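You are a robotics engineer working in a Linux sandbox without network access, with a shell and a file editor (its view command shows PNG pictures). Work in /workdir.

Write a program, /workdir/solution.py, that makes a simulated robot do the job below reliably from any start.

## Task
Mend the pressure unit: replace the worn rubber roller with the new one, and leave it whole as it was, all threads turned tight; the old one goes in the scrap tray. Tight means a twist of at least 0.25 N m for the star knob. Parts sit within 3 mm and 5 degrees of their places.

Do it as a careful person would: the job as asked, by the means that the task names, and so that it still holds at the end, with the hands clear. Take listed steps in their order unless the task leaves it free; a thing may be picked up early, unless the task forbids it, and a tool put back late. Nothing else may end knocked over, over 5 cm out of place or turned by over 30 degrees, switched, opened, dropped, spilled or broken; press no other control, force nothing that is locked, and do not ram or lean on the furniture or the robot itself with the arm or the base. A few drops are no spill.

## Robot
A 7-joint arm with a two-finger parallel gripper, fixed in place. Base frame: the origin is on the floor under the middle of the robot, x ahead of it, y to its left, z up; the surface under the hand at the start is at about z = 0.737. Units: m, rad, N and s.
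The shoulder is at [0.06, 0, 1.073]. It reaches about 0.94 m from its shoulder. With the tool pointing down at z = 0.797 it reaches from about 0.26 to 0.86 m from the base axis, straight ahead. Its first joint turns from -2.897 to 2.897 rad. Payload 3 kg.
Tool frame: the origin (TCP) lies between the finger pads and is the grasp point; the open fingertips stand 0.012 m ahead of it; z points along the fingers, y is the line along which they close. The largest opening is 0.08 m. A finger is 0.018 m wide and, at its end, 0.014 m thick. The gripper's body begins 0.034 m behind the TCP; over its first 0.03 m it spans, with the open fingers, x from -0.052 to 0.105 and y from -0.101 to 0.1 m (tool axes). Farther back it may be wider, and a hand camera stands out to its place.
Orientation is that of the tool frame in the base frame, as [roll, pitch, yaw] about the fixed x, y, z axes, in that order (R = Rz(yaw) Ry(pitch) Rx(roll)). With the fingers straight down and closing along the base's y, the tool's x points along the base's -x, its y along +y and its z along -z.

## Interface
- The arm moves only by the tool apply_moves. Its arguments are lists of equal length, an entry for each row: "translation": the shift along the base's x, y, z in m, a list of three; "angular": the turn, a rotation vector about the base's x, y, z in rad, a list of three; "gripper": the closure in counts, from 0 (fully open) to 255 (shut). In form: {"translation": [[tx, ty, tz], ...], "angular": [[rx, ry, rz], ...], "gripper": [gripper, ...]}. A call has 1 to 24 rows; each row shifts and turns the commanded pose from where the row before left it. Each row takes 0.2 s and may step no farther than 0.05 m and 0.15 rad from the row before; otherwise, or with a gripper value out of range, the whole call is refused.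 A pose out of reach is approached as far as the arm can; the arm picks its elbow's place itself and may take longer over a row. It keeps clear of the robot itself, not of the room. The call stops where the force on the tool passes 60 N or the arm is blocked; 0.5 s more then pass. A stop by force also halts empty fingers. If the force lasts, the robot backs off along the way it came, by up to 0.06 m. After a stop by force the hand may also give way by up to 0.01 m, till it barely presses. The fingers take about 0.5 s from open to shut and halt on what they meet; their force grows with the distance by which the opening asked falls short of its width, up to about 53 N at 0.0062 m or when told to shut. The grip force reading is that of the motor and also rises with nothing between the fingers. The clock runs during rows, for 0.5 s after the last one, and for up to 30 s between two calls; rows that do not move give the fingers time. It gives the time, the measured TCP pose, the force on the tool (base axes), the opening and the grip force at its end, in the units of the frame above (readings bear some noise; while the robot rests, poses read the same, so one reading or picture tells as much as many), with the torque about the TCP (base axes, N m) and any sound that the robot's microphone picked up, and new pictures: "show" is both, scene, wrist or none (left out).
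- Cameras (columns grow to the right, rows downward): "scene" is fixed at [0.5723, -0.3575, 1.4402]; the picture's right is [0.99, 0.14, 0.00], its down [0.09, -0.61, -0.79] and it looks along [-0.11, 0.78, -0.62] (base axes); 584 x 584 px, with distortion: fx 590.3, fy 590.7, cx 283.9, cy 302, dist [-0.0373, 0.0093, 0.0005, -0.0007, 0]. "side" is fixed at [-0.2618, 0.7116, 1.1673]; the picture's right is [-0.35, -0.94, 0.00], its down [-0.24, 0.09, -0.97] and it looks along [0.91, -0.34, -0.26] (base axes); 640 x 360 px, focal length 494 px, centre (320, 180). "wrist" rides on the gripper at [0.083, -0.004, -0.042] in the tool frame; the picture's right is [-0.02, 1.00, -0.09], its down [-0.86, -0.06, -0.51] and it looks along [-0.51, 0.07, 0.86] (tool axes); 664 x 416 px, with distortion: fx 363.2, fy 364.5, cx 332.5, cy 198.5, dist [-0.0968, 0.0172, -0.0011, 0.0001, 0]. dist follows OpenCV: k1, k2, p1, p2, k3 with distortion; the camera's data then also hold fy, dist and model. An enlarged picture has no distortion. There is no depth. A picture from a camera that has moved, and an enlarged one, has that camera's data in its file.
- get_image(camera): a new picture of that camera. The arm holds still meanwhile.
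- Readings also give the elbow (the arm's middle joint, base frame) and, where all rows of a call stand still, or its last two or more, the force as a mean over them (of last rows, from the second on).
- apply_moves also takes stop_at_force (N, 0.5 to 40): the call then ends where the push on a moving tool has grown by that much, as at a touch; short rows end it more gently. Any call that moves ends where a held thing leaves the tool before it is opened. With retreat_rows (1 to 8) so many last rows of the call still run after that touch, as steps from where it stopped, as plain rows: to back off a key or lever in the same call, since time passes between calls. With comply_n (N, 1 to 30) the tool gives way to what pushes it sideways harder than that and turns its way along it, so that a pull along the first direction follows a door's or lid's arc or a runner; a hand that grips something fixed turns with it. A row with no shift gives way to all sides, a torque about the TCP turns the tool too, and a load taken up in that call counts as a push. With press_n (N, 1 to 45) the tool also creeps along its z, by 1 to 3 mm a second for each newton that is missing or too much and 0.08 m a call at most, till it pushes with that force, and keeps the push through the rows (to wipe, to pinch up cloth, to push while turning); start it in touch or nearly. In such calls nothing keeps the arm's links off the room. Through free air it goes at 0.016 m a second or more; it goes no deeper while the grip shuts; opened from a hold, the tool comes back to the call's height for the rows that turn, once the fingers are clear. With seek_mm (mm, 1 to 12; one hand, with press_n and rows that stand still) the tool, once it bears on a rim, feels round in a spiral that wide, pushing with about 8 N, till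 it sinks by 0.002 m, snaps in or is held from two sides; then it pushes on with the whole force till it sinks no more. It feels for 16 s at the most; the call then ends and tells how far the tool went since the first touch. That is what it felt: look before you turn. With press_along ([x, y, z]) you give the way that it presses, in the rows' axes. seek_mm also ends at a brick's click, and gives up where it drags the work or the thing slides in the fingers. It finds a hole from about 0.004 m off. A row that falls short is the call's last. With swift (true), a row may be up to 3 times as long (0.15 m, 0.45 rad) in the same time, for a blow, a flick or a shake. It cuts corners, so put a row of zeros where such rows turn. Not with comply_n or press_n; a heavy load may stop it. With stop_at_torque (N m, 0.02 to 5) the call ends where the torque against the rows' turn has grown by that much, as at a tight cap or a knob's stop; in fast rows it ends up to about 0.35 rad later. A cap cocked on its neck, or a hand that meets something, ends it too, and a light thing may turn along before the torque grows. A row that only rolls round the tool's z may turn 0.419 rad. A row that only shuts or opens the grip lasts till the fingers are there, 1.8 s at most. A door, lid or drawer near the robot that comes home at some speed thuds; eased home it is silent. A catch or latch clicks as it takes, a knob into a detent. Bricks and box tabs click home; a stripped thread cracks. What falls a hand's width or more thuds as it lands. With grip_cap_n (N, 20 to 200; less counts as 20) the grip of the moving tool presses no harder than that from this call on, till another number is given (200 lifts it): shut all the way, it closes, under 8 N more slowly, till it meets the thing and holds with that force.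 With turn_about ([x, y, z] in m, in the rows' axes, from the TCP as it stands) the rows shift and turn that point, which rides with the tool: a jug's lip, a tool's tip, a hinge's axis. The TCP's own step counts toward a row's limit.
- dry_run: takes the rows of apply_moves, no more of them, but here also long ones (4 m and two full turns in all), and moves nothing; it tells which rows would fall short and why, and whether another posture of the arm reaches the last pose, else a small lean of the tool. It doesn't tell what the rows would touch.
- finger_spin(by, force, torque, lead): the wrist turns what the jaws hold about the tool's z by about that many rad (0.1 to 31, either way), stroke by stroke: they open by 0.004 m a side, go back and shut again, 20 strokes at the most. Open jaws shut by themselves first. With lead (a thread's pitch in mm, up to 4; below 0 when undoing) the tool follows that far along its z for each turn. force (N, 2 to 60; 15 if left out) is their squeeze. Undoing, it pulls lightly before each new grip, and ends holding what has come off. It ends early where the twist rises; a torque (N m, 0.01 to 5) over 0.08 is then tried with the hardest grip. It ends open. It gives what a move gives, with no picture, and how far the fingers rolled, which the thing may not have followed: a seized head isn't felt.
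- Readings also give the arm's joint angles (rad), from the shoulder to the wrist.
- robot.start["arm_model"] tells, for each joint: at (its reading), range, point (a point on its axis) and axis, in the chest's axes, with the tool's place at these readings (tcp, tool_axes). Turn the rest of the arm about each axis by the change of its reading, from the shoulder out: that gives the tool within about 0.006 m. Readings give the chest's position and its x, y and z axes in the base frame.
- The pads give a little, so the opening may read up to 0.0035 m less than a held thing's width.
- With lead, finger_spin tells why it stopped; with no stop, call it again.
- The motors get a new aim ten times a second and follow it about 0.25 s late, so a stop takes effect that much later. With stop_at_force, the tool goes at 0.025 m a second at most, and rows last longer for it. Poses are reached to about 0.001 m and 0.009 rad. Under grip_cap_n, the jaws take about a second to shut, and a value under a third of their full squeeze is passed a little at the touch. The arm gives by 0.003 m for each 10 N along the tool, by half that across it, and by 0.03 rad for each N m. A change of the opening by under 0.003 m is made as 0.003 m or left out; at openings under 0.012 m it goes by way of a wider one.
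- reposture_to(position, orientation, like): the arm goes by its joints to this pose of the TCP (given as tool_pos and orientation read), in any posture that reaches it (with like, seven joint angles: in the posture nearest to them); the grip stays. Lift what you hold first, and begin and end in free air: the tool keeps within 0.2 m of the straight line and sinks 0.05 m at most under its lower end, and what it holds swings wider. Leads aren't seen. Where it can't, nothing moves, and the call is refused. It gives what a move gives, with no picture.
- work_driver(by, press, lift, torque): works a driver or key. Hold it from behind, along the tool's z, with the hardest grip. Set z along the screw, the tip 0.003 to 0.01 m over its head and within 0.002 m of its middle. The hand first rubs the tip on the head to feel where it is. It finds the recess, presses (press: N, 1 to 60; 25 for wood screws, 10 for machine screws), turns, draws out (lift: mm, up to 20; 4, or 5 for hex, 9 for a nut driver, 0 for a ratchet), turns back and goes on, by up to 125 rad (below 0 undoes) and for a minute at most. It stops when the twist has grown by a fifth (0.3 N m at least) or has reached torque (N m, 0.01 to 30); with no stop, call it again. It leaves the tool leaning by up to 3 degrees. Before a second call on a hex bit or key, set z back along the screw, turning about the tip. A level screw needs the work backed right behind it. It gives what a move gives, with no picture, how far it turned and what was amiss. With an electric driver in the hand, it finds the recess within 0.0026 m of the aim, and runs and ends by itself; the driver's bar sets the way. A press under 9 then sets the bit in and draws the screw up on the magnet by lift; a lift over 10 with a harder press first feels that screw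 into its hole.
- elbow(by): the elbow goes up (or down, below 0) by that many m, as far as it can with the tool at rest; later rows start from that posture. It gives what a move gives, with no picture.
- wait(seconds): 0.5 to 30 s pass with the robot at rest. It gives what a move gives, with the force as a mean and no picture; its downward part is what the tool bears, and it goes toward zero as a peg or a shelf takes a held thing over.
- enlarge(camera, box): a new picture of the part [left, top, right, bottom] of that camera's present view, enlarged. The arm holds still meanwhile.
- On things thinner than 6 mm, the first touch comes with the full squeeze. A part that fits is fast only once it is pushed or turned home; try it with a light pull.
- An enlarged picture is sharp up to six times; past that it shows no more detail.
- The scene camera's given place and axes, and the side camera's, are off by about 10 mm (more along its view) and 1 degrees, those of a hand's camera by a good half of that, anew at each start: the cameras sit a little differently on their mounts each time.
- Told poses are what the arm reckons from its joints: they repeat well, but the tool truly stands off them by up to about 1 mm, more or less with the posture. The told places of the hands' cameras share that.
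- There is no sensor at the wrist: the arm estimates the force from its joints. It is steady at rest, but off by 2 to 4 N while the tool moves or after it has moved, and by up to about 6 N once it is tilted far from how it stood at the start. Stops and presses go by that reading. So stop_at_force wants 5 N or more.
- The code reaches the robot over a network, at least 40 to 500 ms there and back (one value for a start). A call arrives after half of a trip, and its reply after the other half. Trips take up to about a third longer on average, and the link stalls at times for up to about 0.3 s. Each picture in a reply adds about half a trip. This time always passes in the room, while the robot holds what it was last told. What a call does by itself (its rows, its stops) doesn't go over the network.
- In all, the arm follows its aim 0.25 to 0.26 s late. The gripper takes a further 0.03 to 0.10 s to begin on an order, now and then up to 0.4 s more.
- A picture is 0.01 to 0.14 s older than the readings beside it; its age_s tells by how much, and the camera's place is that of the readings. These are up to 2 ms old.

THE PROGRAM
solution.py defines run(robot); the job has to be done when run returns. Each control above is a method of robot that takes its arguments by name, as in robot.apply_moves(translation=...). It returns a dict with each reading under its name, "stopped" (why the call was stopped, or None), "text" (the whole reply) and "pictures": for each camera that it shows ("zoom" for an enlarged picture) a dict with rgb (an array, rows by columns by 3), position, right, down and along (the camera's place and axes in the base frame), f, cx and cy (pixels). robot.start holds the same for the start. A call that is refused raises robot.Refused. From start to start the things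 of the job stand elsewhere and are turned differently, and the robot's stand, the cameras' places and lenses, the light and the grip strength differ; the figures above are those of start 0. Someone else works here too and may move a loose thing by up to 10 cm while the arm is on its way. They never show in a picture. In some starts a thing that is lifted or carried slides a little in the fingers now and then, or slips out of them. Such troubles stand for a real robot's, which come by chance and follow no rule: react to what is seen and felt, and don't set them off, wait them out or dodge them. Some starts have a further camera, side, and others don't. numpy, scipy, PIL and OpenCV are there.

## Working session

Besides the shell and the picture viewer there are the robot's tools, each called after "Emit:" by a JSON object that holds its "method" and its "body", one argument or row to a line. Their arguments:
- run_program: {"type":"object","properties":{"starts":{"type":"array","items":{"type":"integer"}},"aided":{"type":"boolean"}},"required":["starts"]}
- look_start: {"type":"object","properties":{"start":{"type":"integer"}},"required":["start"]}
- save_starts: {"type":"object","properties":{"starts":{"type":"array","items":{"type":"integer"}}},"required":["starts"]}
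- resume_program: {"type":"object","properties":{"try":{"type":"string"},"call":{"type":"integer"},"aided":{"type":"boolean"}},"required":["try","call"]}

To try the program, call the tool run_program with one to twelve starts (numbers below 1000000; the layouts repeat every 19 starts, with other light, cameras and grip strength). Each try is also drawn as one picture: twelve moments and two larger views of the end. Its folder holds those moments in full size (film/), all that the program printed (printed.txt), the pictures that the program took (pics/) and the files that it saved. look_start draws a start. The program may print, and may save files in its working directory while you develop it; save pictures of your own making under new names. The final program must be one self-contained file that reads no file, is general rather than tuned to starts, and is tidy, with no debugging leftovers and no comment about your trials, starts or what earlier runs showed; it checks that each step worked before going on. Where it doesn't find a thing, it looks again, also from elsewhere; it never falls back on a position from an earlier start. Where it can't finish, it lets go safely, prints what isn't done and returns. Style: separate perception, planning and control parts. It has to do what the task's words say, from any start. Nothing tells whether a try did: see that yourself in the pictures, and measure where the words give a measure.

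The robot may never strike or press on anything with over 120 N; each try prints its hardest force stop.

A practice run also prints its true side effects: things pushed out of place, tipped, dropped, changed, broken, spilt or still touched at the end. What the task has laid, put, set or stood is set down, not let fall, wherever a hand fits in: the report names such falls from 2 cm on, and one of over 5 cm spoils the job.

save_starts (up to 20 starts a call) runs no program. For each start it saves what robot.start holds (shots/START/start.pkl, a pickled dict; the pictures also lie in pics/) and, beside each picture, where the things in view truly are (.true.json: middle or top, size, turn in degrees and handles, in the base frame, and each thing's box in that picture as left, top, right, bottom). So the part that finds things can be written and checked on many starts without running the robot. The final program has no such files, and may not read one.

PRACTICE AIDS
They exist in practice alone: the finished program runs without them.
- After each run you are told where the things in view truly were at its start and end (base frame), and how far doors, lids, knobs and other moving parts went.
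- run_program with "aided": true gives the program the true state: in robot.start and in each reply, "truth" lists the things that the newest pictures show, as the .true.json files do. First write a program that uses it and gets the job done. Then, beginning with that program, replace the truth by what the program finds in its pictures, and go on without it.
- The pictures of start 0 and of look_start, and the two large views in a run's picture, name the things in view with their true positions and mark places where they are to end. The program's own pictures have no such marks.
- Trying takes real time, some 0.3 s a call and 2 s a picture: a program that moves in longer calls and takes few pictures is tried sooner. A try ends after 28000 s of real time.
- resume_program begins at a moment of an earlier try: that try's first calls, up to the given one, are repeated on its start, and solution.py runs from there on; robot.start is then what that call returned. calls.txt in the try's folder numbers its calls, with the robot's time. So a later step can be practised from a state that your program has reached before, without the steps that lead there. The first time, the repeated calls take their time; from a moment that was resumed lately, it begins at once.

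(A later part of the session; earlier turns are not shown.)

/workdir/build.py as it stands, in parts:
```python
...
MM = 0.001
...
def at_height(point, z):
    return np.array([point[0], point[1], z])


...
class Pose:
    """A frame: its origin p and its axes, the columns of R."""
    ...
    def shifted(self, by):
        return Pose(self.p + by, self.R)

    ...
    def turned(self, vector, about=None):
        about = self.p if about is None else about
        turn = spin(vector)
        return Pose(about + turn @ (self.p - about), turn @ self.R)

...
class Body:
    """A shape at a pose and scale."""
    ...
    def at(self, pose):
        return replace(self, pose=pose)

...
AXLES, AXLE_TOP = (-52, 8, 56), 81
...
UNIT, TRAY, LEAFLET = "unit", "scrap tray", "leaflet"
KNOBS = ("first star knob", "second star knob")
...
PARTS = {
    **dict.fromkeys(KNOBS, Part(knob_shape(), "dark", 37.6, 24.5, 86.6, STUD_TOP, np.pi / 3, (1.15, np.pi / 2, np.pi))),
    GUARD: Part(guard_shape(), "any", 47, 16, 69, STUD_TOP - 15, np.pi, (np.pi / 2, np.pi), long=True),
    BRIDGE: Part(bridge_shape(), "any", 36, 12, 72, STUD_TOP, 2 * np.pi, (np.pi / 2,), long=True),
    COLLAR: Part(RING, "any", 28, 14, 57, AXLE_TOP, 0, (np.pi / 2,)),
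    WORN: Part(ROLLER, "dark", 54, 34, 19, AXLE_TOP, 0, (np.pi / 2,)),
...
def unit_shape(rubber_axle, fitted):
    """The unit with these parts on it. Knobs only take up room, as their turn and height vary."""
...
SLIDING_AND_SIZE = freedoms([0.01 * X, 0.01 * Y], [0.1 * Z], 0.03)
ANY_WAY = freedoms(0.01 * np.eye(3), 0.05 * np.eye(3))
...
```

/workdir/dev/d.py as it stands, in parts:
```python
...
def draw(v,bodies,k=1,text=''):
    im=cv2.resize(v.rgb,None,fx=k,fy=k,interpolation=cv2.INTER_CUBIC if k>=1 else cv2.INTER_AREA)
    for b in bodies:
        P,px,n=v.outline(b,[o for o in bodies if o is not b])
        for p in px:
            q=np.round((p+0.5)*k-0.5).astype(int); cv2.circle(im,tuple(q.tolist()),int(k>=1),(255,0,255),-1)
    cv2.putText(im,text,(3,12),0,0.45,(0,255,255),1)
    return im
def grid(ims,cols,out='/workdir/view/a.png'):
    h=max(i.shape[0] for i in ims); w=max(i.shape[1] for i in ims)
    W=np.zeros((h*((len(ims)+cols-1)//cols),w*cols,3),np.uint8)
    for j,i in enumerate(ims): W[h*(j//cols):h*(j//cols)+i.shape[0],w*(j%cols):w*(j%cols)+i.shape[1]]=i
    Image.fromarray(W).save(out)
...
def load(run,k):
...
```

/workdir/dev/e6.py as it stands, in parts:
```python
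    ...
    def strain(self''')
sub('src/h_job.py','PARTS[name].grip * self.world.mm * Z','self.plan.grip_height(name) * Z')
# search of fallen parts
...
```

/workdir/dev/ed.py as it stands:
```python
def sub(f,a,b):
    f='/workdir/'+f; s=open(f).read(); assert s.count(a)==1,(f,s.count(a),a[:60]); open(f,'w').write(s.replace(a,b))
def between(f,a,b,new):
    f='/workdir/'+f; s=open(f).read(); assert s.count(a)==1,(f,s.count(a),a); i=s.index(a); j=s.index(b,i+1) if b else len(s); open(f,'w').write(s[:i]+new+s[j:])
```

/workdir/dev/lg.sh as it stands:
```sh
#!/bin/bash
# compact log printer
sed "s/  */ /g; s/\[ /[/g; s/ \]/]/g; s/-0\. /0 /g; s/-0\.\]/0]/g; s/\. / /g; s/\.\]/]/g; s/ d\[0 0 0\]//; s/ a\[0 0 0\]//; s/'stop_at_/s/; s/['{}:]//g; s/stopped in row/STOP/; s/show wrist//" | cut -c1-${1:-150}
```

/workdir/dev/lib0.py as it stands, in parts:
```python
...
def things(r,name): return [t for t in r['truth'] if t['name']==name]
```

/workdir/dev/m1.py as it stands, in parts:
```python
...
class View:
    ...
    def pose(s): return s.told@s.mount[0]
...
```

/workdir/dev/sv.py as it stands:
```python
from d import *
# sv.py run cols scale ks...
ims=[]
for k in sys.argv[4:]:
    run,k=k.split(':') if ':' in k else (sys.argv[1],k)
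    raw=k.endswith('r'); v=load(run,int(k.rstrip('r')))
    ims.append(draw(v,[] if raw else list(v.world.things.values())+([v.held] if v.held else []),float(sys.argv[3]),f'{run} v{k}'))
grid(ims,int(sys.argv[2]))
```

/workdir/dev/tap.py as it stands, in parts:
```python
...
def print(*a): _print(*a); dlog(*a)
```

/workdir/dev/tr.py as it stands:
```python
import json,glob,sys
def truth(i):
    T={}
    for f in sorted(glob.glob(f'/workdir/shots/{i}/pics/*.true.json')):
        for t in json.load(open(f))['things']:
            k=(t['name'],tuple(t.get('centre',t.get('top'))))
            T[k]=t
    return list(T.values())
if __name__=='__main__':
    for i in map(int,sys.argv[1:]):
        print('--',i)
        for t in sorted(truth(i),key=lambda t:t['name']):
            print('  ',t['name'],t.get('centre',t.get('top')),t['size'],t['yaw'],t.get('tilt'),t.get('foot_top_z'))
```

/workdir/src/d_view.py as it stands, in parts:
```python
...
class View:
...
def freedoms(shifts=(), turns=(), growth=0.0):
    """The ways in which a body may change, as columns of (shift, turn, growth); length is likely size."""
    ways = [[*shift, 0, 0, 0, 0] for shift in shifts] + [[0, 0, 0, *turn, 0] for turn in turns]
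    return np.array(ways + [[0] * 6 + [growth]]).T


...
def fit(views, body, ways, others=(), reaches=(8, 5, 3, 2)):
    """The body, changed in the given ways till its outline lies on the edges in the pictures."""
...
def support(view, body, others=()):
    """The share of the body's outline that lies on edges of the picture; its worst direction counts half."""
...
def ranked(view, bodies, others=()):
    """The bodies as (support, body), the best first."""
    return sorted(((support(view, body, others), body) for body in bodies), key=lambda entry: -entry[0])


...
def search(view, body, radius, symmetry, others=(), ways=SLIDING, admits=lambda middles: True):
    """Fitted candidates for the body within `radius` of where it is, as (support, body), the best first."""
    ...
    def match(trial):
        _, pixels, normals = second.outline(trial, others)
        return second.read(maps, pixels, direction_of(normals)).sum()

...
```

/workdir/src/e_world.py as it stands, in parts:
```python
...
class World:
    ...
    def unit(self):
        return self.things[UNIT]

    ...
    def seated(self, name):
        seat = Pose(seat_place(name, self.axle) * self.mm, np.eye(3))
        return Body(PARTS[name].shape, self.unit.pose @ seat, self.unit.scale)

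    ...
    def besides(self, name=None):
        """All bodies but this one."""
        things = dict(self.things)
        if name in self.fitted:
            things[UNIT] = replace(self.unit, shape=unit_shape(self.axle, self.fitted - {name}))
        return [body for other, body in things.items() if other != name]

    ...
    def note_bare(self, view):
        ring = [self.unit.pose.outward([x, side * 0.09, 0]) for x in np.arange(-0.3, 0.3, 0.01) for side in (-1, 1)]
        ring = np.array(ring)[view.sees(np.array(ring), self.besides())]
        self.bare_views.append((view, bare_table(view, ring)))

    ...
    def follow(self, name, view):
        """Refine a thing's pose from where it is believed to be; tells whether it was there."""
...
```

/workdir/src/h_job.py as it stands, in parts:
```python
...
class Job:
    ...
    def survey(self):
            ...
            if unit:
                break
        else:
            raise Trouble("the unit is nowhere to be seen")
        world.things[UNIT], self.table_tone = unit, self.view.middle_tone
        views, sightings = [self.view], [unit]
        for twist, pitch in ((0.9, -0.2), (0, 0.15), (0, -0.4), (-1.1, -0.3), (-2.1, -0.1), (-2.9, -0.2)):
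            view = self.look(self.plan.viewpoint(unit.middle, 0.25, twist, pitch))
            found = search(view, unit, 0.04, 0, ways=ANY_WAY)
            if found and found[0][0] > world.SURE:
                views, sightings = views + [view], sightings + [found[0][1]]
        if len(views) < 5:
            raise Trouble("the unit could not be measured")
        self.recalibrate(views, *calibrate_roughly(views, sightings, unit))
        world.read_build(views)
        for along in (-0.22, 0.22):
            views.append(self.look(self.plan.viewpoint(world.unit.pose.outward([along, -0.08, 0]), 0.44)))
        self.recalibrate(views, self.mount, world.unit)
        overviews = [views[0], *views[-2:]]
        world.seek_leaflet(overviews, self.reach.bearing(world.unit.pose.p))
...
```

View /workdir/runs/039_start125/film.png

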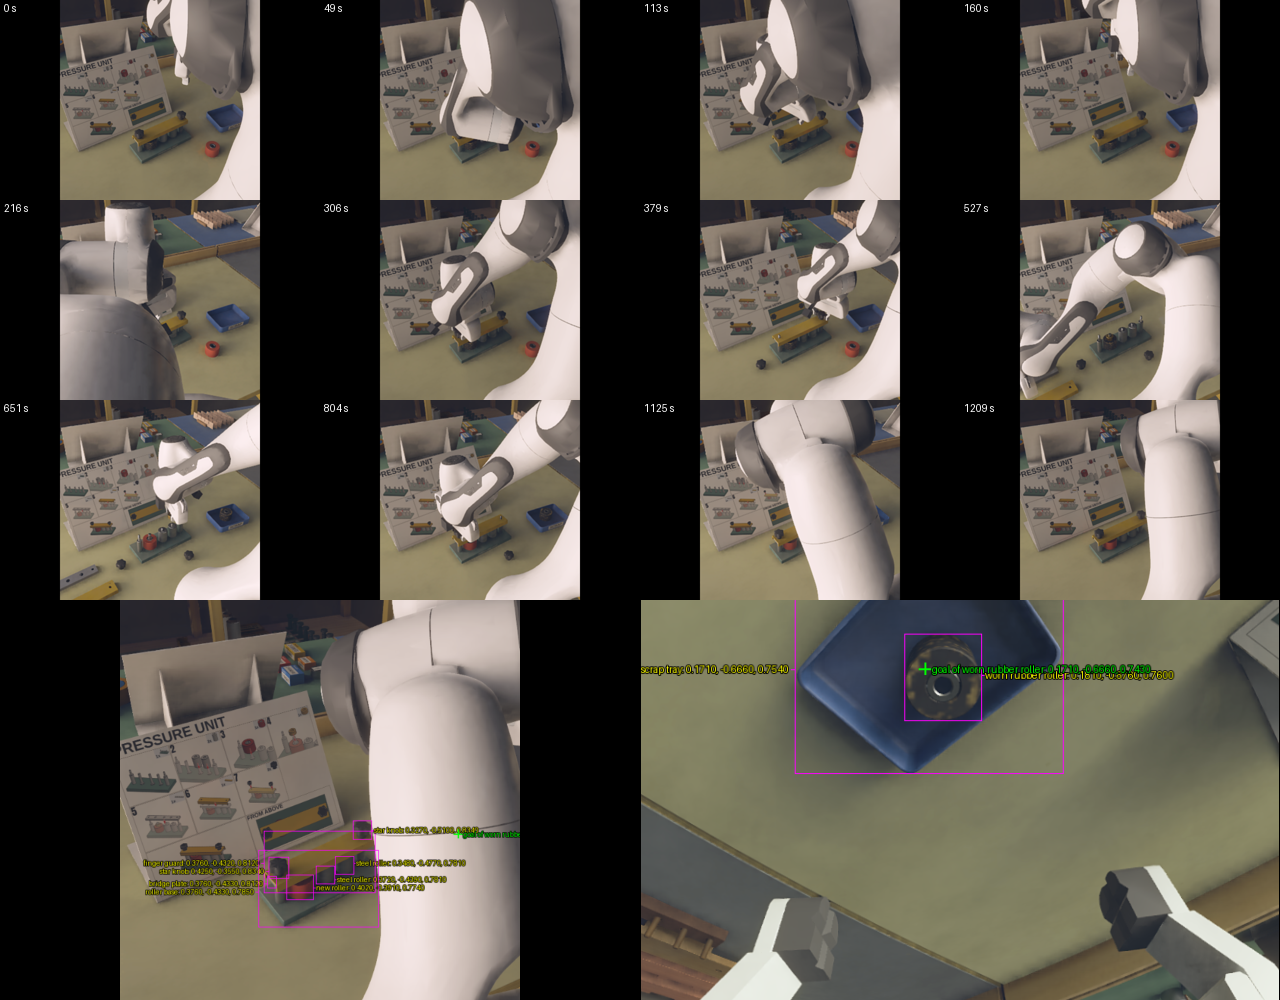

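```bash
cd /workdir; sed -n 1,54p src/e_world.py; sed -n 78,179p src/e_world.py; grep -n "def height_on_pin" -A24 src/e_world.py | cut -d- -f2-; grep -B4 "height_on_pin second star knob \(None\|2.91\)" runs/039_start120/log.txt | grep -v '#' | cut -c1-100;  grep -B4 "height_on_pin first star knob None" runs/030_start115/log.txt | grep -v '#' | cut -c1-100; grep "height_on_pin.*None" runs/0[23]*/log.txt
```

```text
UNIT_LEEWAY = freedoms(0.02 * np.eye(3), [0.1 * Z], 0.05)
MOUNT_LEEWAY = np.array([0.01] * 3 + [0.02] * 3)


def mount_pose(error):
    """The camera's seat for an error that is given in multiples of its likely size."""
    return Pose((MOUNT_LEEWAY * error)[:3], spin((MOUNT_LEEWAY * error)[3:]))


def calibrate_roughly(views, sightings, unit):
    """The wrist camera's seat and the unit's pose and size that best agree with its sighting in each view."""
    def misses(x):
        mount, skin = mount_pose(x[5:]), changed(unit, UNIT_LEEWAY @ x[:5]).skin[::20]
        errors = [x]
        for view, sighting in zip(views, sightings):
            pixels = view.project(sighting.skin[::20])
            errors.append((view.project(skin, view.told @ mount) - pixels)[view.frames(pixels)].ravel())
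        return np.concatenate(errors)

    best = least_squares(misses, np.zeros(11), loss="soft_l1").x
    return mount_pose(best[5:]), changed(unit, UNIT_LEEWAY @ best[:5])


def calibrate(views, mount, unit):
    """The camera's seat and the unit, changed till the unit's outline lies on the edges in all views."""
    total = np.r_[np.zeros(5), np.r_[mount.p, spin_of(mount.R)] / MOUNT_LEEWAY]
    for reach in (8, 6, 6, 4, 4, 3, 3, 2, 2, 2):
        for view in views:
            view.pose = view.told @ mount
        offsets, weights, by_body, by_camera = joint_equations(views, unit, (), reach)
        step = robust_step(np.c_[by_body @ UNIT_LEEWAY, by_camera * MOUNT_LEEWAY], offsets, weights, reach, total)
        total += step
        mount, unit = mount_pose(total[5:]), changed(unit, UNIT_LEEWAY @ step[:5])
    return mount, unit


def find_tray(view, table):
    """The blue tray, if it is in full view: its footprint is what its outline covers at foot and rim alike."""
    mask = cv2.morphologyEx(view.coloured("blue"), cv2.MORPH_OPEN, np.ones((3, 3)))
    mask = cv2.morphologyEx(mask, cv2.MORPH_CLOSE, np.ones((9, 9)))
    contours = cv2.findContours(mask, cv2.RETR_EXTERNAL, cv2.CHAIN_APPROX_SIMPLE)[0]
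    for contour in sorted(contours, key=cv2.contourArea, reverse=True):
        if cv2.contourArea(contour) < 400 or not view.frames(contour[:, 0], margin=1).all():
            continue
        foot, rim = (cv2.convexHull((view.on_plane(contour[:, 0], z)[:, :2] / MM).astype(np.float32))
                     for z in (table, table + TRAY_RIM * MM))
        area, print_ = cv2.intersectConvexConvex(foot, rim)
        if area > 0:
            middle, sides, degrees = cv2.minAreaRect(print_)
            if 75 < min(sides) and max(sides) < 220 and area > 0.85 * np.prod(sides):
                return Body(tray_shape(*sides), Pose(at_height(np.array(middle) * MM, table), spin(np.radians(degrees) * Z)))
    return None


class World:
    """What is known: where the things are, which parts are on the unit and where the table is bare."""

    SURE = 0.55

    def __init__(self):
        self.table = 0.74
        self.axle = AXLES[0]
        self.fitted = frozenset(PARTS) - {NEW}
        self.things = {}
        self.lost = set()
        self.bare_views = []

    @property
    def unit(self):
        return self.things[UNIT]

    @property
    def mm(self):
        """The true length of a nominal millimetre."""
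        return MM * self.unit.scale

    def set_fitted(self, fitted):
        self.fitted = frozenset(fitted)
        self.things[UNIT] = replace(self.unit, shape=unit_shape(self.axle, self.fitted))

    def remove(self, name):
        """Note that a part is neither on the unit nor on the table."""
        self.set_fitted(self.fitted - {name})
        self.things.pop(name, None)
        self.lost.discard(name)

    def add(self, name):
        """Note that a part is on the unit."""
        self.remove(name)
        self.set_fitted(self.fitted | {name})

    def lose(self, name, body):
        """Note that a part was last known as this body and has to be searched for."""
        self.remove(name)
        self.things[name] = body
        self.lost.add(name)

    def seated(self, name):
        seat = Pose(seat_place(name, self.axle) * self.mm, np.eye(3))
        return Body(PARTS[name].shape, self.unit.pose @ seat, self.unit.scale)

    def body(self, name):
        return self.seated(name) if name in self.fitted else self.things[name]

    def besides(self, name=None):
        """All bodies but this one."""
        things = dict(self.things)
        if name in self.fitted:
            things[UNIT] = replace(self.unit, shape=unit_shape(self.axle, self.fitted - {name}))
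        return [body for other, body in things.items() if other != name]

    def spot_unit(self, view, near, radius):
        """The whole unit in a picture whose camera is only roughly known, either way round, or None."""
        model = Body(unit_shape(self.axle, self.fitted), Pose(at_height(near, self.table), np.eye(3)), 0.96)
        found = search(view, model, radius, np.pi, ways=SLIDING_AND_SIZE)
        return found[0][1] if found and found[0][0] > self.SURE else None

    def read_build(self, views):
        """Settle which way round the unit stands and on which axle its rubber roller is."""
        def build(turn, axle):
            return Body(unit_shape(axle, self.fitted), self.unit.pose.turned(turn * Z), self.unit.scale)

        scores = {option: sum(support(view, build(*option)) for view in views) for option in product((0, np.pi), AXLES)}
        turn, self.axle = max(scores, key=scores.get)
        self.things[UNIT] = build(turn, self.axle)

    def note_bare(self, view):
        ring = [self.unit.pose.outward([x, side * 0.09, 0]) for x in np.arange(-0.3, 0.3, 0.01) for side in (-1, 1)]
        ring = np.array(ring)[view.sees(np.array(ring), self.besides())]
        self.bare_views.append((view, bare_table(view, ring)))

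    def is_table(self, points):
        """Which points were seen as bare table or lie right by a thing that stands on it."""
        known = [body.distance(points) < 0.05 for body in self.besides(LEAFLET)]
        for view, mask in self.bare_views:
            pixels = view.project(points)
            known.append(view.frames(pixels) & view.read(mask, pixels))
        return np.any(known, axis=0)

    def near_table(self, points):
        """Which points lie over the stretch of table that has been seen, or just beyond it."""
        grid = self.unit.pose.outward([(x, y, 0) for x in np.arange(-0.8, 0.8, 0.04) for y in np.arange(-0.5, 0.5, 0.04)])
        sides = ConvexHull(grid[self.is_table(grid), :2]).equations
        return (points[:, :2] @ sides[:, :2].T + sides[:, 2]).max(1) < 0.06

    def in_tray(self, name):
        if name not in self.things:
            return False
        tray = self.things[TRAY]
        limits = at_height(tray.shape.corners.max(0), TRAY_RIM * MM + 5 * MM)
        return bool(np.all(np.abs(tray.pose.inward(self.things[name].middle)) < limits))

    def convincing(self, name, view, quality, body, enough=SURE):
        colour = PARTS[name].colour if name in PARTS else "any"
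        return quality > enough and colour_share(view, body, colour, self.besides(name)) > 0.4

273:    def height_on_pin(self, name, view):
        """How high above its seat the part is seen on its pin, or None if it isn't there."""
        ways = freedoms([0.2 * MM * X, 0.2 * MM * Y, 3 * MM * Z], [(0.002 if PARTS[name].long else 0.3) * Z])
        quality, found = self.on_pin(name, view, ways)[0]
        return found.foot - self.seated(name).foot if self.convincing(name, view, quality, found, 0.45) else None


  v49 
  * convincing unit True q0.60 c1.00 [107.2 563.9 737.3] y10.49 t0.0 s0.949
  * convincing second star knob False q0.41 c0.73 [198.6 580.8 821.1] y60.06 t0.0 s0.949
  * height_on_pin second star knob None
--
  v50 
  * convincing unit True q0.86 c1.00 [108.8 563.3 738.8] y10.47 t0.0 s0.949
  * convincing second star knob False q0.38 c0.93 [200.2 580.2 823.4] y54.68 t0.0 s0.949
  * height_on_pin second star knob None
--
  v51 
  * convincing unit True q0.77 c1.00 [109.  563.4 738.2] y10.49 t0.0 s0.949
  * convincing second star knob True q0.93 c0.92 [200.5 580.4 823.3] y6.25 t0.0 s0.949
  * height_on_pin second star knob 2.91
  v43 
  * convincing unit True q0.70 c1.00 [ 99.5 600.  736.2] y-1.02 t0.0 s0.956
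  * convincing first star knob False q0.45 c1.00 [  5.8 601.6 818.6] y35.21 t0.0 s0.956
  * height_on_pin first star knob None
runs/023_start101/log.txt:  * height_on_pin second star knob None
runs/023_start102/log.txt:  * height_on_pin first star knob None
runs/023_start102/log.txt:  * height_on_pin first star knob None
runs/023_start102/log.txt:  * height_on_pin first star knob None
runs/023_start103/log.txt:  * height_on_pin first star knob None
runs/023_start103/log.txt:  * height_on_pin first star knob None
runs/023_start103/log.txt:  * height_on_pin first star knob None
runs/023_start106/log.txt:  * height_on_pin first star knob None
runs/023_start106/log.txt:  * height_on_pin second star knob None
runs/030_start115/log.txt:  * height_on_pin first star knob None
runs/039_start120/log.txt:  * height_on_pin second star knob None
runs/039_start120/log.txt:  * height_on_pin second star knob None
```

```bash
cd /workdir; grep -n "def on_pin" -A12 src/e_world.py | cut -d- -f2-; n=$(grep -n "^  v49" runs/039_start120/log.txt | cut -d: -f1); sed -n "$((n-14)),$((n+24))p" runs/039_start120/log.txt | dev/lg.sh 150 | grep -v "convincing\|^ v"| sed 's/F\[[^]]*\]//'; cd dev; python sv.py 039_start120 2 0.9 48r 49r 50r 51r
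```

```text
265:    def on_pin(self, name, view, ways):
        """Fits of a part at all heights on its pin, as (support, body), the best first."""
        part, seated, others = PARTS[name], self.seated(name), self.besides(name)
        heights = np.arange(0, part.entry - part.seat + 1, 4) * self.mm
        yaws = np.arange(3) * part.symmetry / 3 if name in KNOBS else [0]
        return ranked(view, [fit([view], seated.at(seated.pose.shifted(height * Z).turned(yaw * Z)), ways, others, (5, 3, 2))
                             for height, yaw in product(heights, yaws)], others)

    def height_on_pin(self, name, view):
        """How high above its seat the part is seen on its pin, or None if it isn't there."""
        ways = freedoms([0.2 * MM * X, 0.2 * MM * Y, 3 * MM * Z], [(0.002 if PARTS[name].long else 0.3) * Z])
        quality, found = self.on_pin(name, view, ways)[0]
        return found.foot - self.seated(name).foot if self.convincing(name, view, quality, found, 0.45) else None
 #384 t851 n15 d[0 0.6 -18.9] a[0 0 105.2] g103 -> p[198.9 578.5 869.7] y1.6  T0.12 w47.3 q-1.56 e-7
 #385 t853 n5 d[0 0 -22.9] g103 sforce 10 -> p[198.9 579.1 846.6] y1.5  T0.12 w47.3 q-1.53 e-8
 #386 t853 n1 d[-0.1 0.3 0] a[0 0.1 0.1] g103 -> p[198.7 579.1 846.7] y1.5  T0.1 w47.3 q-1.53 e-8
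 #387 t854 n1 d[0 0.3 0] a[0 0.1 0.1] g103 -> p[198.7 579.1 846.7] y1.5  T0.09 w47.3 q-1.53 e-8
 #388 t855 n1 d[0 0.3 0] a[0 0.1 0.1] g103 -> p[198.7 579.1 846.7] y1.5  T0.1 w47.3 q-1.53 e-8
 #389 t856 n1 d[0 0.3 0] a[0 0.1 0.1] g103 -> p[198.4 580.3 846.9] y1.9  T0.13 w47.3 q-1.54 e-8
 #390 t856 n1 d[0.2 -0.4 -0.1] a[0.1 -0.1 -0.1] g103 -> p[199.3 579.5 847] y1.9  T0.07 w47.3 q-1.55 e-8
 #391 t857 n1 d[-0.3 0.1 -0.2] a[0.1 -0.1 -0.1] g103 -> p[199.1 579.7 846.7] y1.8  T0.1 w47.3 q-1.54 e-8
 #392 t858 n2 g255 -> p[199 579.7 846.6] y1.8  T0.06 w34.7 q-1.54 e-8
 #393 t901 n0 d[0] a[0] g0 by 12.566370614359172, lead 1.1861484511505167, torque 0.18 -> p[199.7 579.3 844] y-179.0  T0.0 w54.2 q1.36
 #394 t903 n2 g103 -> p[199.7 579.3 844] y-179.0  T0.01 w47.3 q1.36 e-1
 #395 t904 n2 d[0 0 40] g103 -> p[199.7 578.5 883.8] y-179.0  T0.06 w47.3 q1.35 e-1
 #396 t906 n11 d[-0.9 0.4 4.5] a[0 0.5 75.5] g103 -> p[198.8 578.8 889] y-103.6  T0.07 w47.3 q0.12 e-3
 #397 t907 n1 g103  -> p[198.6 578.9 889] y-103.8  T0.11 w47.3 q0.13 e-3
 * height_on_pin second star knob None
 #398 t910 n8 d[11.3 1 83] a[0 0 45.9] g103 -> p[209.9 580.1 971.5] y-57.7  T0.06 w47.3 q-0.72 e-3
 #399 t910 n1 g103  -> p[210 580 971.4] y-57.9  T0.06 w47.3 q-0.71 e-3
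 * height_on_pin second star knob None
 #400 t914 n13 d[-11.2 10.9 0] a[0 0 97.2] g103 -> p[198.7 590.7 971.6] y39.6  T0.09 w47.3 q-2.32 e-5
 #401 t915 n1 g103  -> p[198.4 590.9 971.7] y39.4  T0.07 w47.3 q-2.32 e-5
 * height_on_pin second star knob 2.91
 #402 t917 n8 d[1.6 -11.2 -102.1] a[0 0 -38.1] g103 -> p[199.5 579.2 869.8] y1.4  T0.15 w47.3 q-1.62 e-6
 #403 t919 n5 d[0 0 -22.9] g103 sforce 10 -> p[199.6 579.4 846.6] y1.4  T0.17 w47.3 q-1.60 e-6
 #404 t920 n1 d[0.5 0.6 -0.1] a[-0.1 0 0.1] g103 -> p[200.6 580.2 846.3] y1.4  T0.13 w47.3 q-1.60 e-6
 #405 t921 n2 g255 -> p[200.6 580.2 846.4] y1.4  T0.14 w34.7 q-1.60 e-6
 #406 t959 n0 d[0] a[0] g0 by 12.566370614359172, lead 1.1861484511505167, torque 0.18 -> p[199.8 580.2 845.1] y-27.3  T0.15 w54.2 q-1.
 #407 t961 n2 g255 -> p[199.7 580 845.1] y-27.2  T0.03 w34.7 q-1.06 e-7
 #408 t961 n1 d[0 0 -6] g255 -> p[199.9 580.5 845.1] y-27.2  T-0.06 w34.7 q-1.05 e-7
 #409 t962 n1 g255  -> p[200 580.7 845] y-27.2  T0.19 w34.7 q-1.05 e-7
```

View /workdir/view/a.png

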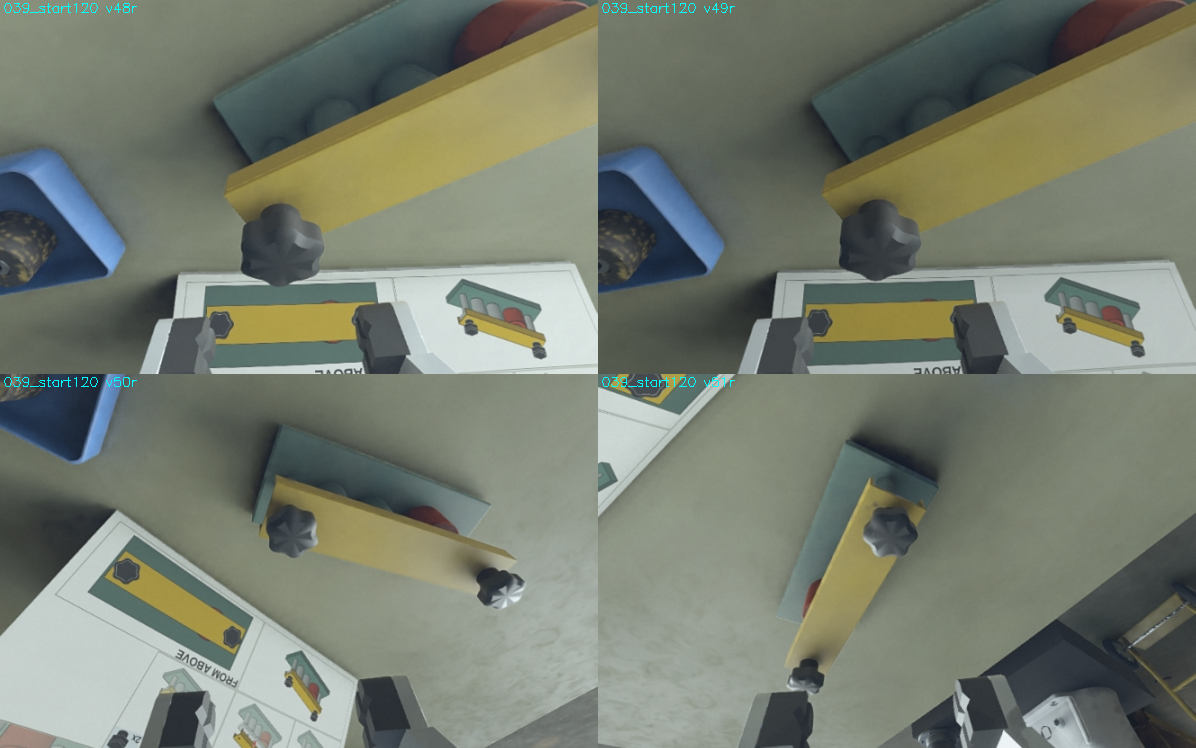

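```bash
cd /workdir; grep -n "^def search" -A42 src/d_view.py | cut -d- -f2-; cd dev; cat > t21.py <<'E'
from d import *
import re
cases=[]
for f in sorted(glob.glob('/workdir/runs/0[23][0-9]_*/log.txt')):
    run=f.split('/')[-2]
    if run[:3] not in('023','030','031','039'): continue
    q=None
    for l in open(f):
        m=re.match(r'  v(\d+)',l)
        if m: k=int(m[1])
        m=re.search(r'convincing .* q([\d.]+)',l)
        if m: q=float(m[1])
        m=re.match(r'  \* height_on_pin (.*) (\S+)$',l)
        if m and (m[2]=='None' or q<0.55): cases.append((run,k,m[1],m[2],q))
for run,k,name,h,q in cases:
    v=load(run,k); w=v.world; w.follow(UNIT,v); part,seated,others=PARTS[name],w.seated(name),w.besides(name)
    out=[]
    for n,play,reaches in ((3,0.2,(5,3,2)),(6,0.2,(5,3,2)),(6,0.2,(8,6,4,3,2,2)),(6,1,(8,6,4,3,2,2))):
        ways = freedoms([play * MM * X, play * MM * Y, 3 * MM * Z], [(0.002 if PARTS[name].long else 0.3) * Z])
        heights = np.arange(0, part.entry - part.seat + 1, 4) * w.mm
        yaws = np.arange(n) * part.symmetry / n if name in KNOBS else [0]
        Q,b=ranked(v, [fit([v], seated.at(seated.pose.shifted(height * Z).turned(yaw * Z)), ways, others, reaches) for height, yaw in product(heights, yaws)], others)[0]
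        out.append(f"{Q:.2f}/{(b.foot-seated.foot)*1000:.1f}")
    print(run,k,name[:6],h,q,f"u{support(v,w.unit):.2f}",*out)
E
python t21.py
```

```text
241:def search(view, body, radius, symmetry, others=(), ways=SLIDING, admits=lambda middles: True):
    """Fitted candidates for the body within `radius` of where it is, as (support, body), the best first."""
    reach = int(np.clip(min(body.size / 25, 0.01) / view.pixel_size(body.middle), 5, 24))
    reaches, fitted = (reach, reach, reach // 2 + 2, 4, 3, 2), []
    for place in likely_places(view, body, radius, symmetry, others, admits):
        slid = fit([view], place, SLIDING, others, (reach + 3, *reaches))
        fits = [fit([view], place, ways, others, reaches), fit([view], slid, ways, others, (3, 2))]
        fitted.append(ranked(view, fits, others)[0][1])
    return ranked(view, fitted, others)


def triangulate(view, second, body, others):
    """A body found in one view, placed along the line of sight by a second one; gives (support, body)."""
    maps, sight = second.edge_maps(3), normalised(body.middle - view.pose.p)

    def match(trial):
        _, pixels, normals = second.outline(trial, others)
        return second.read(maps, pixels, direction_of(normals)).sum()

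    body = max((body.at(body.pose.shifted(step * sight)) for step in np.arange(-0.048, 0.05, 0.004)), key=match)
    body = fit([view, second], body, TUMBLING, others, (16, 12, 8, 5, 3, 2) if body.size > 0.1 else (6, 5, 4, 3, 2, 2))
    return min(support(view, body, others), support(second, body, others)), body


023_start101 45 second None 0.4 u0.58 0.40/-0.7 0.40/-0.7 0.45/-0.7 0.95/-0.3
023_start101 46 second -0.53 0.47 u0.67 0.47/-0.5 0.55/-1.0 0.55/-0.9 0.95/0.3
023_start102 58 first  None 0.04 u0.62 0.04/3.8 0.04/-0.5 0.05/3.1 0.05/3.9
023_start102 59 first  None 0.08 u0.80 0.08/8.5 0.09/4.0 0.09/4.0 0.09/4.0
023_start102 60 first  None 0.09 u0.70 0.09/11.5 0.09/11.5 0.08/11.8 0.09/11.9
023_start103 40 first  None 0.06 u0.60 0.06/3.4 0.06/3.4 0.07/-0.3 0.06/-0.4
023_start103 41 first  None 0.08 u0.75 0.08/4.2 0.10/3.7 0.12/0.2 0.11/0.1
023_start103 42 first  None 0.07 u0.70 0.07/0.0 0.07/0.0 0.07/-0.1 0.07/-0.1
023_start106 40 first  3.77 0.48 u0.28 0.48/3.8 0.48/3.8 0.61/3.9 0.92/3.5
023_start106 41 first  None 0.34 u0.22 0.34/-1.2 0.64/-2.2 0.67/-2.3 0.91/-2.2
023_start106 46 second 4.15 0.46 u0.34 0.46/4.1 0.46/4.1 0.35/3.9 0.83/3.4
023_start106 48 second None 0.39 u0.44 0.39/-1.4 0.42/-0.8 0.43/-1.4 0.85/-1.6
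023_start109 41 second 6.12 0.51 u0.45 0.51/6.1 0.56/6.1 0.61/6.0 0.89/6.6
030_start111 46 first  6.06 0.54 u0.75 0.54/6.1 0.62/6.0 0.62/5.9 0.93/6.4
030_start115 43 first  None 0.45 u0.63 0.45/-1.0 0.45/-1.0 0.45/-0.9 0.82/-0.6
030_start115 44 first  -0.77 0.5 u0.78 0.50/-0.8 0.50/-0.8 0.50/-0.8 0.88/-0.3
031_start112 49 first  7.55 0.48 u0.62 0.48/7.6 0.50/7.9 0.52/7.9 0.89/8.2
039_start120 49 second None 0.41 u0.44 0.41/0.7 0.46/1.0 0.47/0.7 0.87/1.1
039_start120 50 second None 0.38 u0.85 0.38/3.0 0.59/0.6 0.45/-0.3 0.92/3.1
039_start121 54 second 6.81 0.54 u0.70 0.54/6.8 0.54/6.8 0.56/6.8 0.92/7.1
039_start121 63 second -0.64 0.46 u0.73 0.46/-0.6 0.47/-0.5 0.46/-0.5 0.88/-0.2
```

```bash
cd /workdir; python - <<'E'
import sys; sys.path.insert(0,'dev')
from ed import *
between('src/e_world.py','    def spot_unit(self','    def note_bare(','''    def builds(self, views, unit):
        """The unit either way round and with its rubber roller on each axle, as (support, axle, body), the best first."""
        bodies = [(axle, Body(unit_shape(axle, self.fitted), unit.pose.turned(turn * Z), unit.scale))
                  for turn, axle in product((0, np.pi), AXLES)]
        scored = [(np.mean([support(view, body) for view in views]), axle, body) for axle, body in bodies]
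        return sorted(scored, key=lambda entry: -entry[0])

    def sighting(self, view, model, radius, symmetry, ways):
        """The whole unit in a picture whose camera is only roughly known, perhaps the wrong way round, or None."""
        found = search(view, model, radius, symmetry, ways=ways)
        return found[0][1] if found and self.builds([view], found[0][1])[0][0] > self.SURE else None

    def spot_unit(self, view, near, radius):
        model = Body(unit_shape(self.axle, self.fitted), Pose(at_height(near, self.table), np.eye(3)), 0.96)
        return self.sighting(view, model, radius, np.pi, SLIDING_AND_SIZE)

    def read_build(self, views):
        """Settle which way round the unit stands and on which axle its rubber roller is."""
        _, self.axle, self.things[UNIT] = self.builds(views, self.unit)[0]

''')
sub('src/h_job.py','''            found = search(view, unit, 0.04, 0, ways=ANY_WAY)
            if found and found[0][0] > world.SURE:
                views, sightings = views + [view], sightings + [found[0][1]]
''','''            sighting = world.sighting(view, unit, 0.04, 0, ANY_WAY)
            if sighting:
                views, sightings = views + [view], sightings + [sighting]
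''')
sub('src/e_world.py','''        yaws = np.arange(3) * part.symmetry / 3 if name in KNOBS else [0]
        return ranked(view, [fit([view], seated.at(seated.pose.shifted(height * Z).turned(yaw * Z)), ways, others, (5, 3, 2))''',
'''        yaws, reaches = (np.arange(6) * part.symmetry / 6, (8, 6, 4, 3, 2, 2)) if name in KNOBS else ([0], (5, 3, 2))
        return ranked(view, [fit([view], seated.at(seated.pose.shifted(height * Z).turned(yaw * Z)), ways, others, reaches)''')
sub('src/e_world.py','''        ways = freedoms([0.2 * MM * X, 0.2 * MM * Y, 3 * MM * Z], [(0.002''','''        play = MM if name in KNOBS else 0.2 * MM
        ways = freedoms([play * X, play * Y, 3 * MM * Z], [(0.002''')
E
grep -n "on_pin(" src/*.py; cd dev; cat > t22.py <<'E'
from d import *
for run in sorted(glob.glob('/workdir/runs/039_*')+glob.glob('/workdir/runs/030_start11[014567]')):
    run=run.split('/')[-1]; out=[]
    for k in range(1,7):
        v=load(run,k); w=v.world
        f=search(v,w.unit,0.04,0,ways=ANY_WAY)
        out.append(f"{f[0][0]:.2f}/{w.builds([v],f[0][1])[0][0]:.2f}" if f else '-')
    print(run,*out)
E
python t22.py
```

```text
src/e_world.py:230:        yield self.on_pin(name, view, TUMBLING)
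src/e_world.py:270:    def on_pin(self, name, view, ways):
src/e_world.py:278:    def height_on_pin(self, name, view):
src/e_world.py:282:        quality, found = self.on_pin(name, view, ways)[0]
src/h_job.py:314:        height = world.height_on_pin(name, self.view)
src/h_job.py:317:                height = world.height_on_pin(name, self.view)
030_start110 0.74/0.74 0.81/0.81 0.84/0.84 0.78/0.78 0.90/0.90 0.84/0.84
030_start111 0.69/0.69 0.86/0.86 0.83/0.83 0.73/0.73 0.84/0.84 0.91/0.91
030_start114 0.71/0.71 0.69/0.69 0.78/0.78 0.76/0.76 0.76/0.76 0.74/0.74
030_start115 0.75/0.75 0.70/0.70 0.82/0.82 0.67/0.67 0.77/0.77 0.80/0.80
030_start116 0.88/0.88 0.76/0.76 0.84/0.84 0.84/0.84 0.50/0.50 0.91/0.91
030_start117 0.83/0.83 0.78/0.78 0.80/0.80 0.82/0.82 0.81/0.81 0.83/0.83
039_start107 0.88/0.88 0.79/0.79 0.81/0.81 0.76/0.76 0.82/0.82 0.83/0.83
039_start118 0.87/0.87 0.83/0.83 0.82/0.82 0.74/0.74 0.90/0.90 0.79/0.79
039_start119 0.66/0.66 0.60/0.60 0.80/0.80 0.75/0.75 0.84/0.84 0.78/0.78
039_start120 0.88/0.88 0.80/0.80 0.88/0.88 0.80/0.80 0.90/0.90 0.86/0.86
039_start121 0.73/0.73 0.82/0.82 0.84/0.84 0.70/0.70 0.71/0.71 0.82/0.82
039_start122 0.82/0.82 0.80/0.80 0.89/0.89 0.76/0.76 0.74/0.74 0.84/0.84
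039_start123 0.73/0.73 0.81/0.81 0.78/0.78 0.82/0.82 0.79/0.79 0.83/0.83
039_start125 0.79/0.82 0.72/0.72 0.63/0.65 0.45/0.45 0.46/0.47 0.41/0.44
039_start195 0.88/0.88 0.84/0.84 0.87/0.87 0.80/0.80 0.46/0.46 0.89/0.89
039_start238 0.75/0.76 0.75/0.75 0.80/0.80 0.79/0.79 0.88/0.88 0.76/0.76
```

```bash
cd /workdir; grep -n "^def likely_places" -A32 src/d_view.py | cut -d- -f2-; grep -n "^SLIDING\|^ANY_WAY\|^FLOATING\|^TUMBLING" src/*.py; cd dev; cat > t23.py <<'E'
from d import *
ims=[]
for run,k in (('039_start125',4),('039_start125',5),('039_start125',6),('039_start195',5)):
    v=load(run,k); w=v.world; print(w.unit.pose.p*1000,np.degrees(w.unit.pose.yaw),w.unit.scale)
    f=search(v,w.unit,0.04,0,ways=ANY_WAY); print([(round(q,2),(b.pose.p*1000).round(0).tolist(),round(np.degrees(b.pose.yaw),1),round(np.degrees(b.tilt),1)) for q,b in f])
    ims.append(draw(v,[f[0][1]],0.9,f'{run} {k}'))
grid(ims,2)
E
python t23.py
```

```text
208:def likely_places(view, body, radius, symmetry, others, admits, count=5):
    """The body, slid by up to `radius` and turned, at the places where its outline best matches edges."""
    pixel = view.pixel_size(body.middle)
    stride = max(min(body.size / 25, 0.01), 2.5 * pixel)
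    maps = view.edge_maps(int(np.clip(round(0.7 * stride / pixel), 2, 15)))
    ticks = np.arange(-radius, radius + stride, stride)
    shifts = np.array([(x, y, 0) for x in ticks for y in ticks if np.hypot(x, y) <= radius])
    shifts = shifts[view.frames(view.project(body.middle + shifts)) & admits(body.middle + shifts)]
    if len(shifts) == 0:
        return []
    tiles = np.unique(np.round(shifts / (0.25 * pixel * view.focal[0])), axis=0, return_inverse=True)[1].ravel()
    yaws = np.linspace(-symmetry / 2, symmetry / 2, max(1, round(symmetry * body.size / 2 / stride)), endpoint=False)
    found = []
    for tile, yaw in product(range(tiles.max() + 1), yaws):
        nearby = shifts[tiles == tile]
        trial = body.at(body.pose.turned(yaw * Z, body.middle).shifted(nearby.mean(0)))
        points, _, normals = view.outline(trial, ())
        if len(points) >= 20:
            few = slice(None, None, len(points) // 120 + 1)
            pixels = view.project(points[few] + (nearby - nearby.mean(0))[:, None])
            scores = np.mean(view.read(maps, pixels, direction_of(normals[few])) * view.frames(pixels), axis=1)
            trial = trial.at(trial.pose.shifted(nearby[scores.argmax()] - nearby.mean(0)))
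            found.append((scores.max(), trial))
    places = []
    for _, trial in sorted(found, key=lambda entry: -entry[0]):
        distinct = all(np.abs(trial.corners - place.corners).max() > 3 * stride for place in places)
        if distinct and all(other.distance(trial.middle[None])[0] > 0 for other in others):
            places.append(trial)
        if len(places) == count:
            break
    return places


src/d_view.py:124:SLIDING = freedoms([0.01 * X, 0.01 * Y], [0.1 * Z])
src/d_view.py:125:FLOATING = freedoms([0.01 * X, 0.01 * Y, 1.5 * MM * Z], [0.1 * Z])
src/d_view.py:126:SLIDING_AND_SIZE = freedoms([0.01 * X, 0.01 * Y], [0.1 * Z], 0.03)
src/d_view.py:127:ANY_WAY = freedoms(0.01 * np.eye(3), 0.05 * np.eye(3))
src/d_view.py:128:TUMBLING = freedoms(0.02 * np.eye(3), 0.4 * np.eye(3))
[ 369.76 -418.25  740.  ] 57.206353507934416 0.926693068940892
[(0.45, [364.0, -430.0, 752.0], np.float64(57.0), np.float64(8.1)), (0.15, [410.0, -421.0, 742.0], np.float64(58.0), np.float64(0.8)), (0.13, [381.0, -381.0, 733.0], np.float64(55.8), np.float64(1.8))]
[ 369.76 -418.25  740.  ] 57.206353507934416 0.926693068940892
[(0.46, [379.0, -418.0, 740.0], np.float64(57.2), np.float64(0.5)), (0.14, [370.0, -381.0, 742.0], np.float64(57.1), np.float64(2.4)), (0.08, [407.0, -411.0, 735.0], np.float64(56.9), np.float64(0.3))]
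[ 369.76 -418.25  740.  ] 57.206353507934416 0.926693068940892
[(0.41, [365.0, -454.0, 736.0], np.float64(57.1), np.float64(1.1)), (0.17, [403.0, -417.0, 740.0], np.float64(57.1), np.float64(0.6)), (0.09, [368.0, -383.0, 743.0], np.float64(57.3), np.float64(0.9))]
[177.79 603.8  740.  ] 2.993439936406548 0.9371958892625369
[(0.46, [171.0, 618.0, 734.0], np.float64(3.1), np.float64(0.6)), (0.45, [202.0, 620.0, 734.0], np.float64(3.1), np.float64(0.5))]
```

View /workdir/view/a.png

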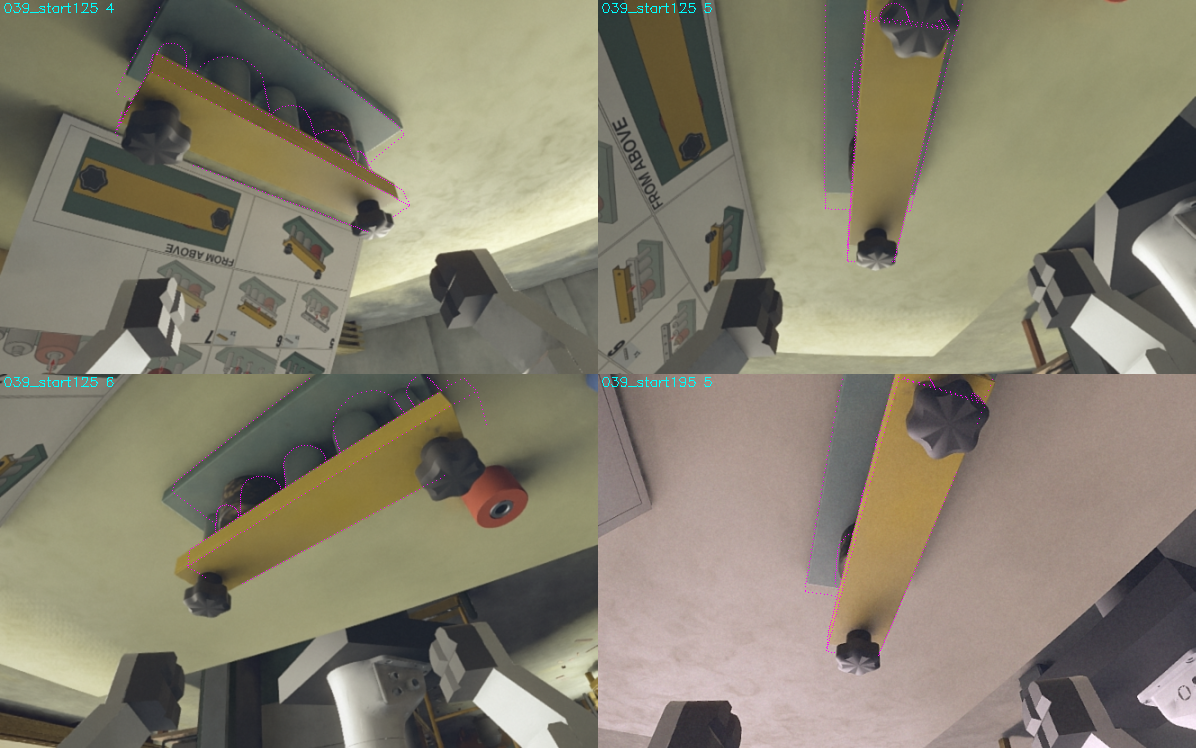

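```bash
cd /workdir; python - <<'E'
import sys; sys.path.insert(0,'dev')
from ed import *
between('src/e_world.py','    def builds(self','    def note_bare(','''    def spot_unit(self, view, near, radius):
        """The whole unit in a picture whose camera is only roughly known, either way round, or None."""
        model = Body(unit_shape(self.axle, self.fitted), Pose(at_height(near, self.table), np.eye(3)), 0.96)
        found = search(view, model, radius, np.pi, ways=SLIDING_AND_SIZE)
        return self.slid_lengthwise(view, found[0][1], SLIDING_AND_SIZE) if found else None

    def spot_unit_again(self, view):
        """The same from another side, where the camera's errors make it seem to stand a little differently."""
        found = search(view, self.unit, 0.04, 0, ways=ANY_WAY)
        return self.slid_lengthwise(view, found[0][1], ANY_WAY) if found else None

    def slid_lengthwise(self, view, unit, ways):
        """The unit's long edges fit anywhere along it; this is the place where the rest fits too, or None."""
        starts = [unit.at(unit.pose.shifted(step * 8 * MM * unit.pose.R[:, 0])) for step in range(-3, 4)]
        quality, unit = ranked(view, [unit] + [fit([view], start, ways, (), (12, 8, 5, 3, 2)) for start in starts])[0]
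        return unit if quality > self.SURE else None

    def read_build(self, views):
        """Settle which way round the unit stands and on which axle its rubber roller is."""
        def build(turn, axle):
            return Body(unit_shape(axle, self.fitted), self.unit.pose.turned(turn * Z), self.unit.scale)

        scores = {option: sum(support(view, build(*option)) for view in views) for option in product((0, np.pi), AXLES)}
        turn, self.axle = max(scores, key=scores.get)
        self.things[UNIT] = build(turn, self.axle)

''')
sub('src/h_job.py','world.sighting(view, unit, 0.04, 0, ANY_WAY)','world.spot_unit_again(view)')
E
cd dev; cat > t22.py <<'E'
from d import *
for run in sorted(glob.glob('/workdir/runs/039_*')+glob.glob('/workdir/runs/030_start11[0-7]')+glob.glob('/workdir/runs/023_start10[0-689]')):
    run=run.split('/')[-1]; out=[]; t=time.time()
    for k in range(1,7):
        v=load(run,k); w=v.world
        if UNIT not in w.things: out.append('?'); continue
        f=w.spot_unit_again(v)
        out.append(f"{support(v,f):.2f}" if f else '-')
    print(run,*out,round(time.time()-t))
E
python t22.py; ls t*.py; grep -l spot_unit t*.py
```

```text
023_start100 0.85 0.84 0.84 0.77 0.90 0.86 10
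023_start101 0.76 0.78 0.87 0.80 0.83 0.80 8
023_start102 0.82 0.75 0.81 0.76 0.80 0.82 10
023_start103 0.83 0.84 0.87 0.89 0.77 0.81 10
023_start104 0.84 0.78 0.87 0.80 0.78 0.85 10
023_start105 0.87 0.78 0.83 0.73 0.79 0.86 12
023_start106 0.70 0.81 0.60 0.64 0.83 0.59 12
023_start108 0.82 0.66 0.85 0.90 0.83 0.78 10
023_start109 0.87 0.84 0.88 0.84 0.93 0.82 9
030_start110 0.74 0.81 0.84 0.78 0.91 0.84 8
030_start111 0.82 0.86 0.84 0.74 0.84 0.91 9
030_start112 0.77 0.77 0.80 0.73 0.70 0.76 10
030_start113 0.77 0.87 0.90 0.90 0.93 0.90 10
030_start114 0.71 0.69 0.78 0.76 0.76 0.74 10
030_start115 0.75 0.70 0.83 0.67 0.77 0.80 10
030_start116 0.88 0.76 0.84 0.85 0.89 0.91 8
030_start117 0.83 0.79 0.80 0.82 0.90 0.83 10
039_start107 0.89 0.79 0.81 0.76 0.82 0.83 10
039_start118 0.87 0.84 0.82 0.74 0.90 0.79 9
039_start119 0.66 0.62 0.80 0.75 0.84 0.78 7
039_start120 0.88 0.81 0.88 0.80 0.90 0.86 9
039_start121 0.73 0.82 0.84 0.70 0.71 0.82 9
039_start122 0.82 0.80 0.89 0.77 0.74 0.84 10
039_start123 0.73 0.82 0.78 0.82 0.79 0.85 10
039_start125 0.79 0.72 0.63 - 0.84 0.61 10
039_start195 0.88 0.84 0.87 0.80 0.70 0.89 7
039_start238 0.75 0.75 0.80 0.80 0.88 0.76 10
t1.py
t10.py
t11.py
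t12.py
t13.py
t14.py
t15.py
t16.py
t17.py
t2.py
t20.py
t21.py
t22.py
t23.py
t3.py
t4.py
t5.py
t6.py
t7.py
t8.py
t9.py
tap.py
tr.py
turns.py
t22.py
```

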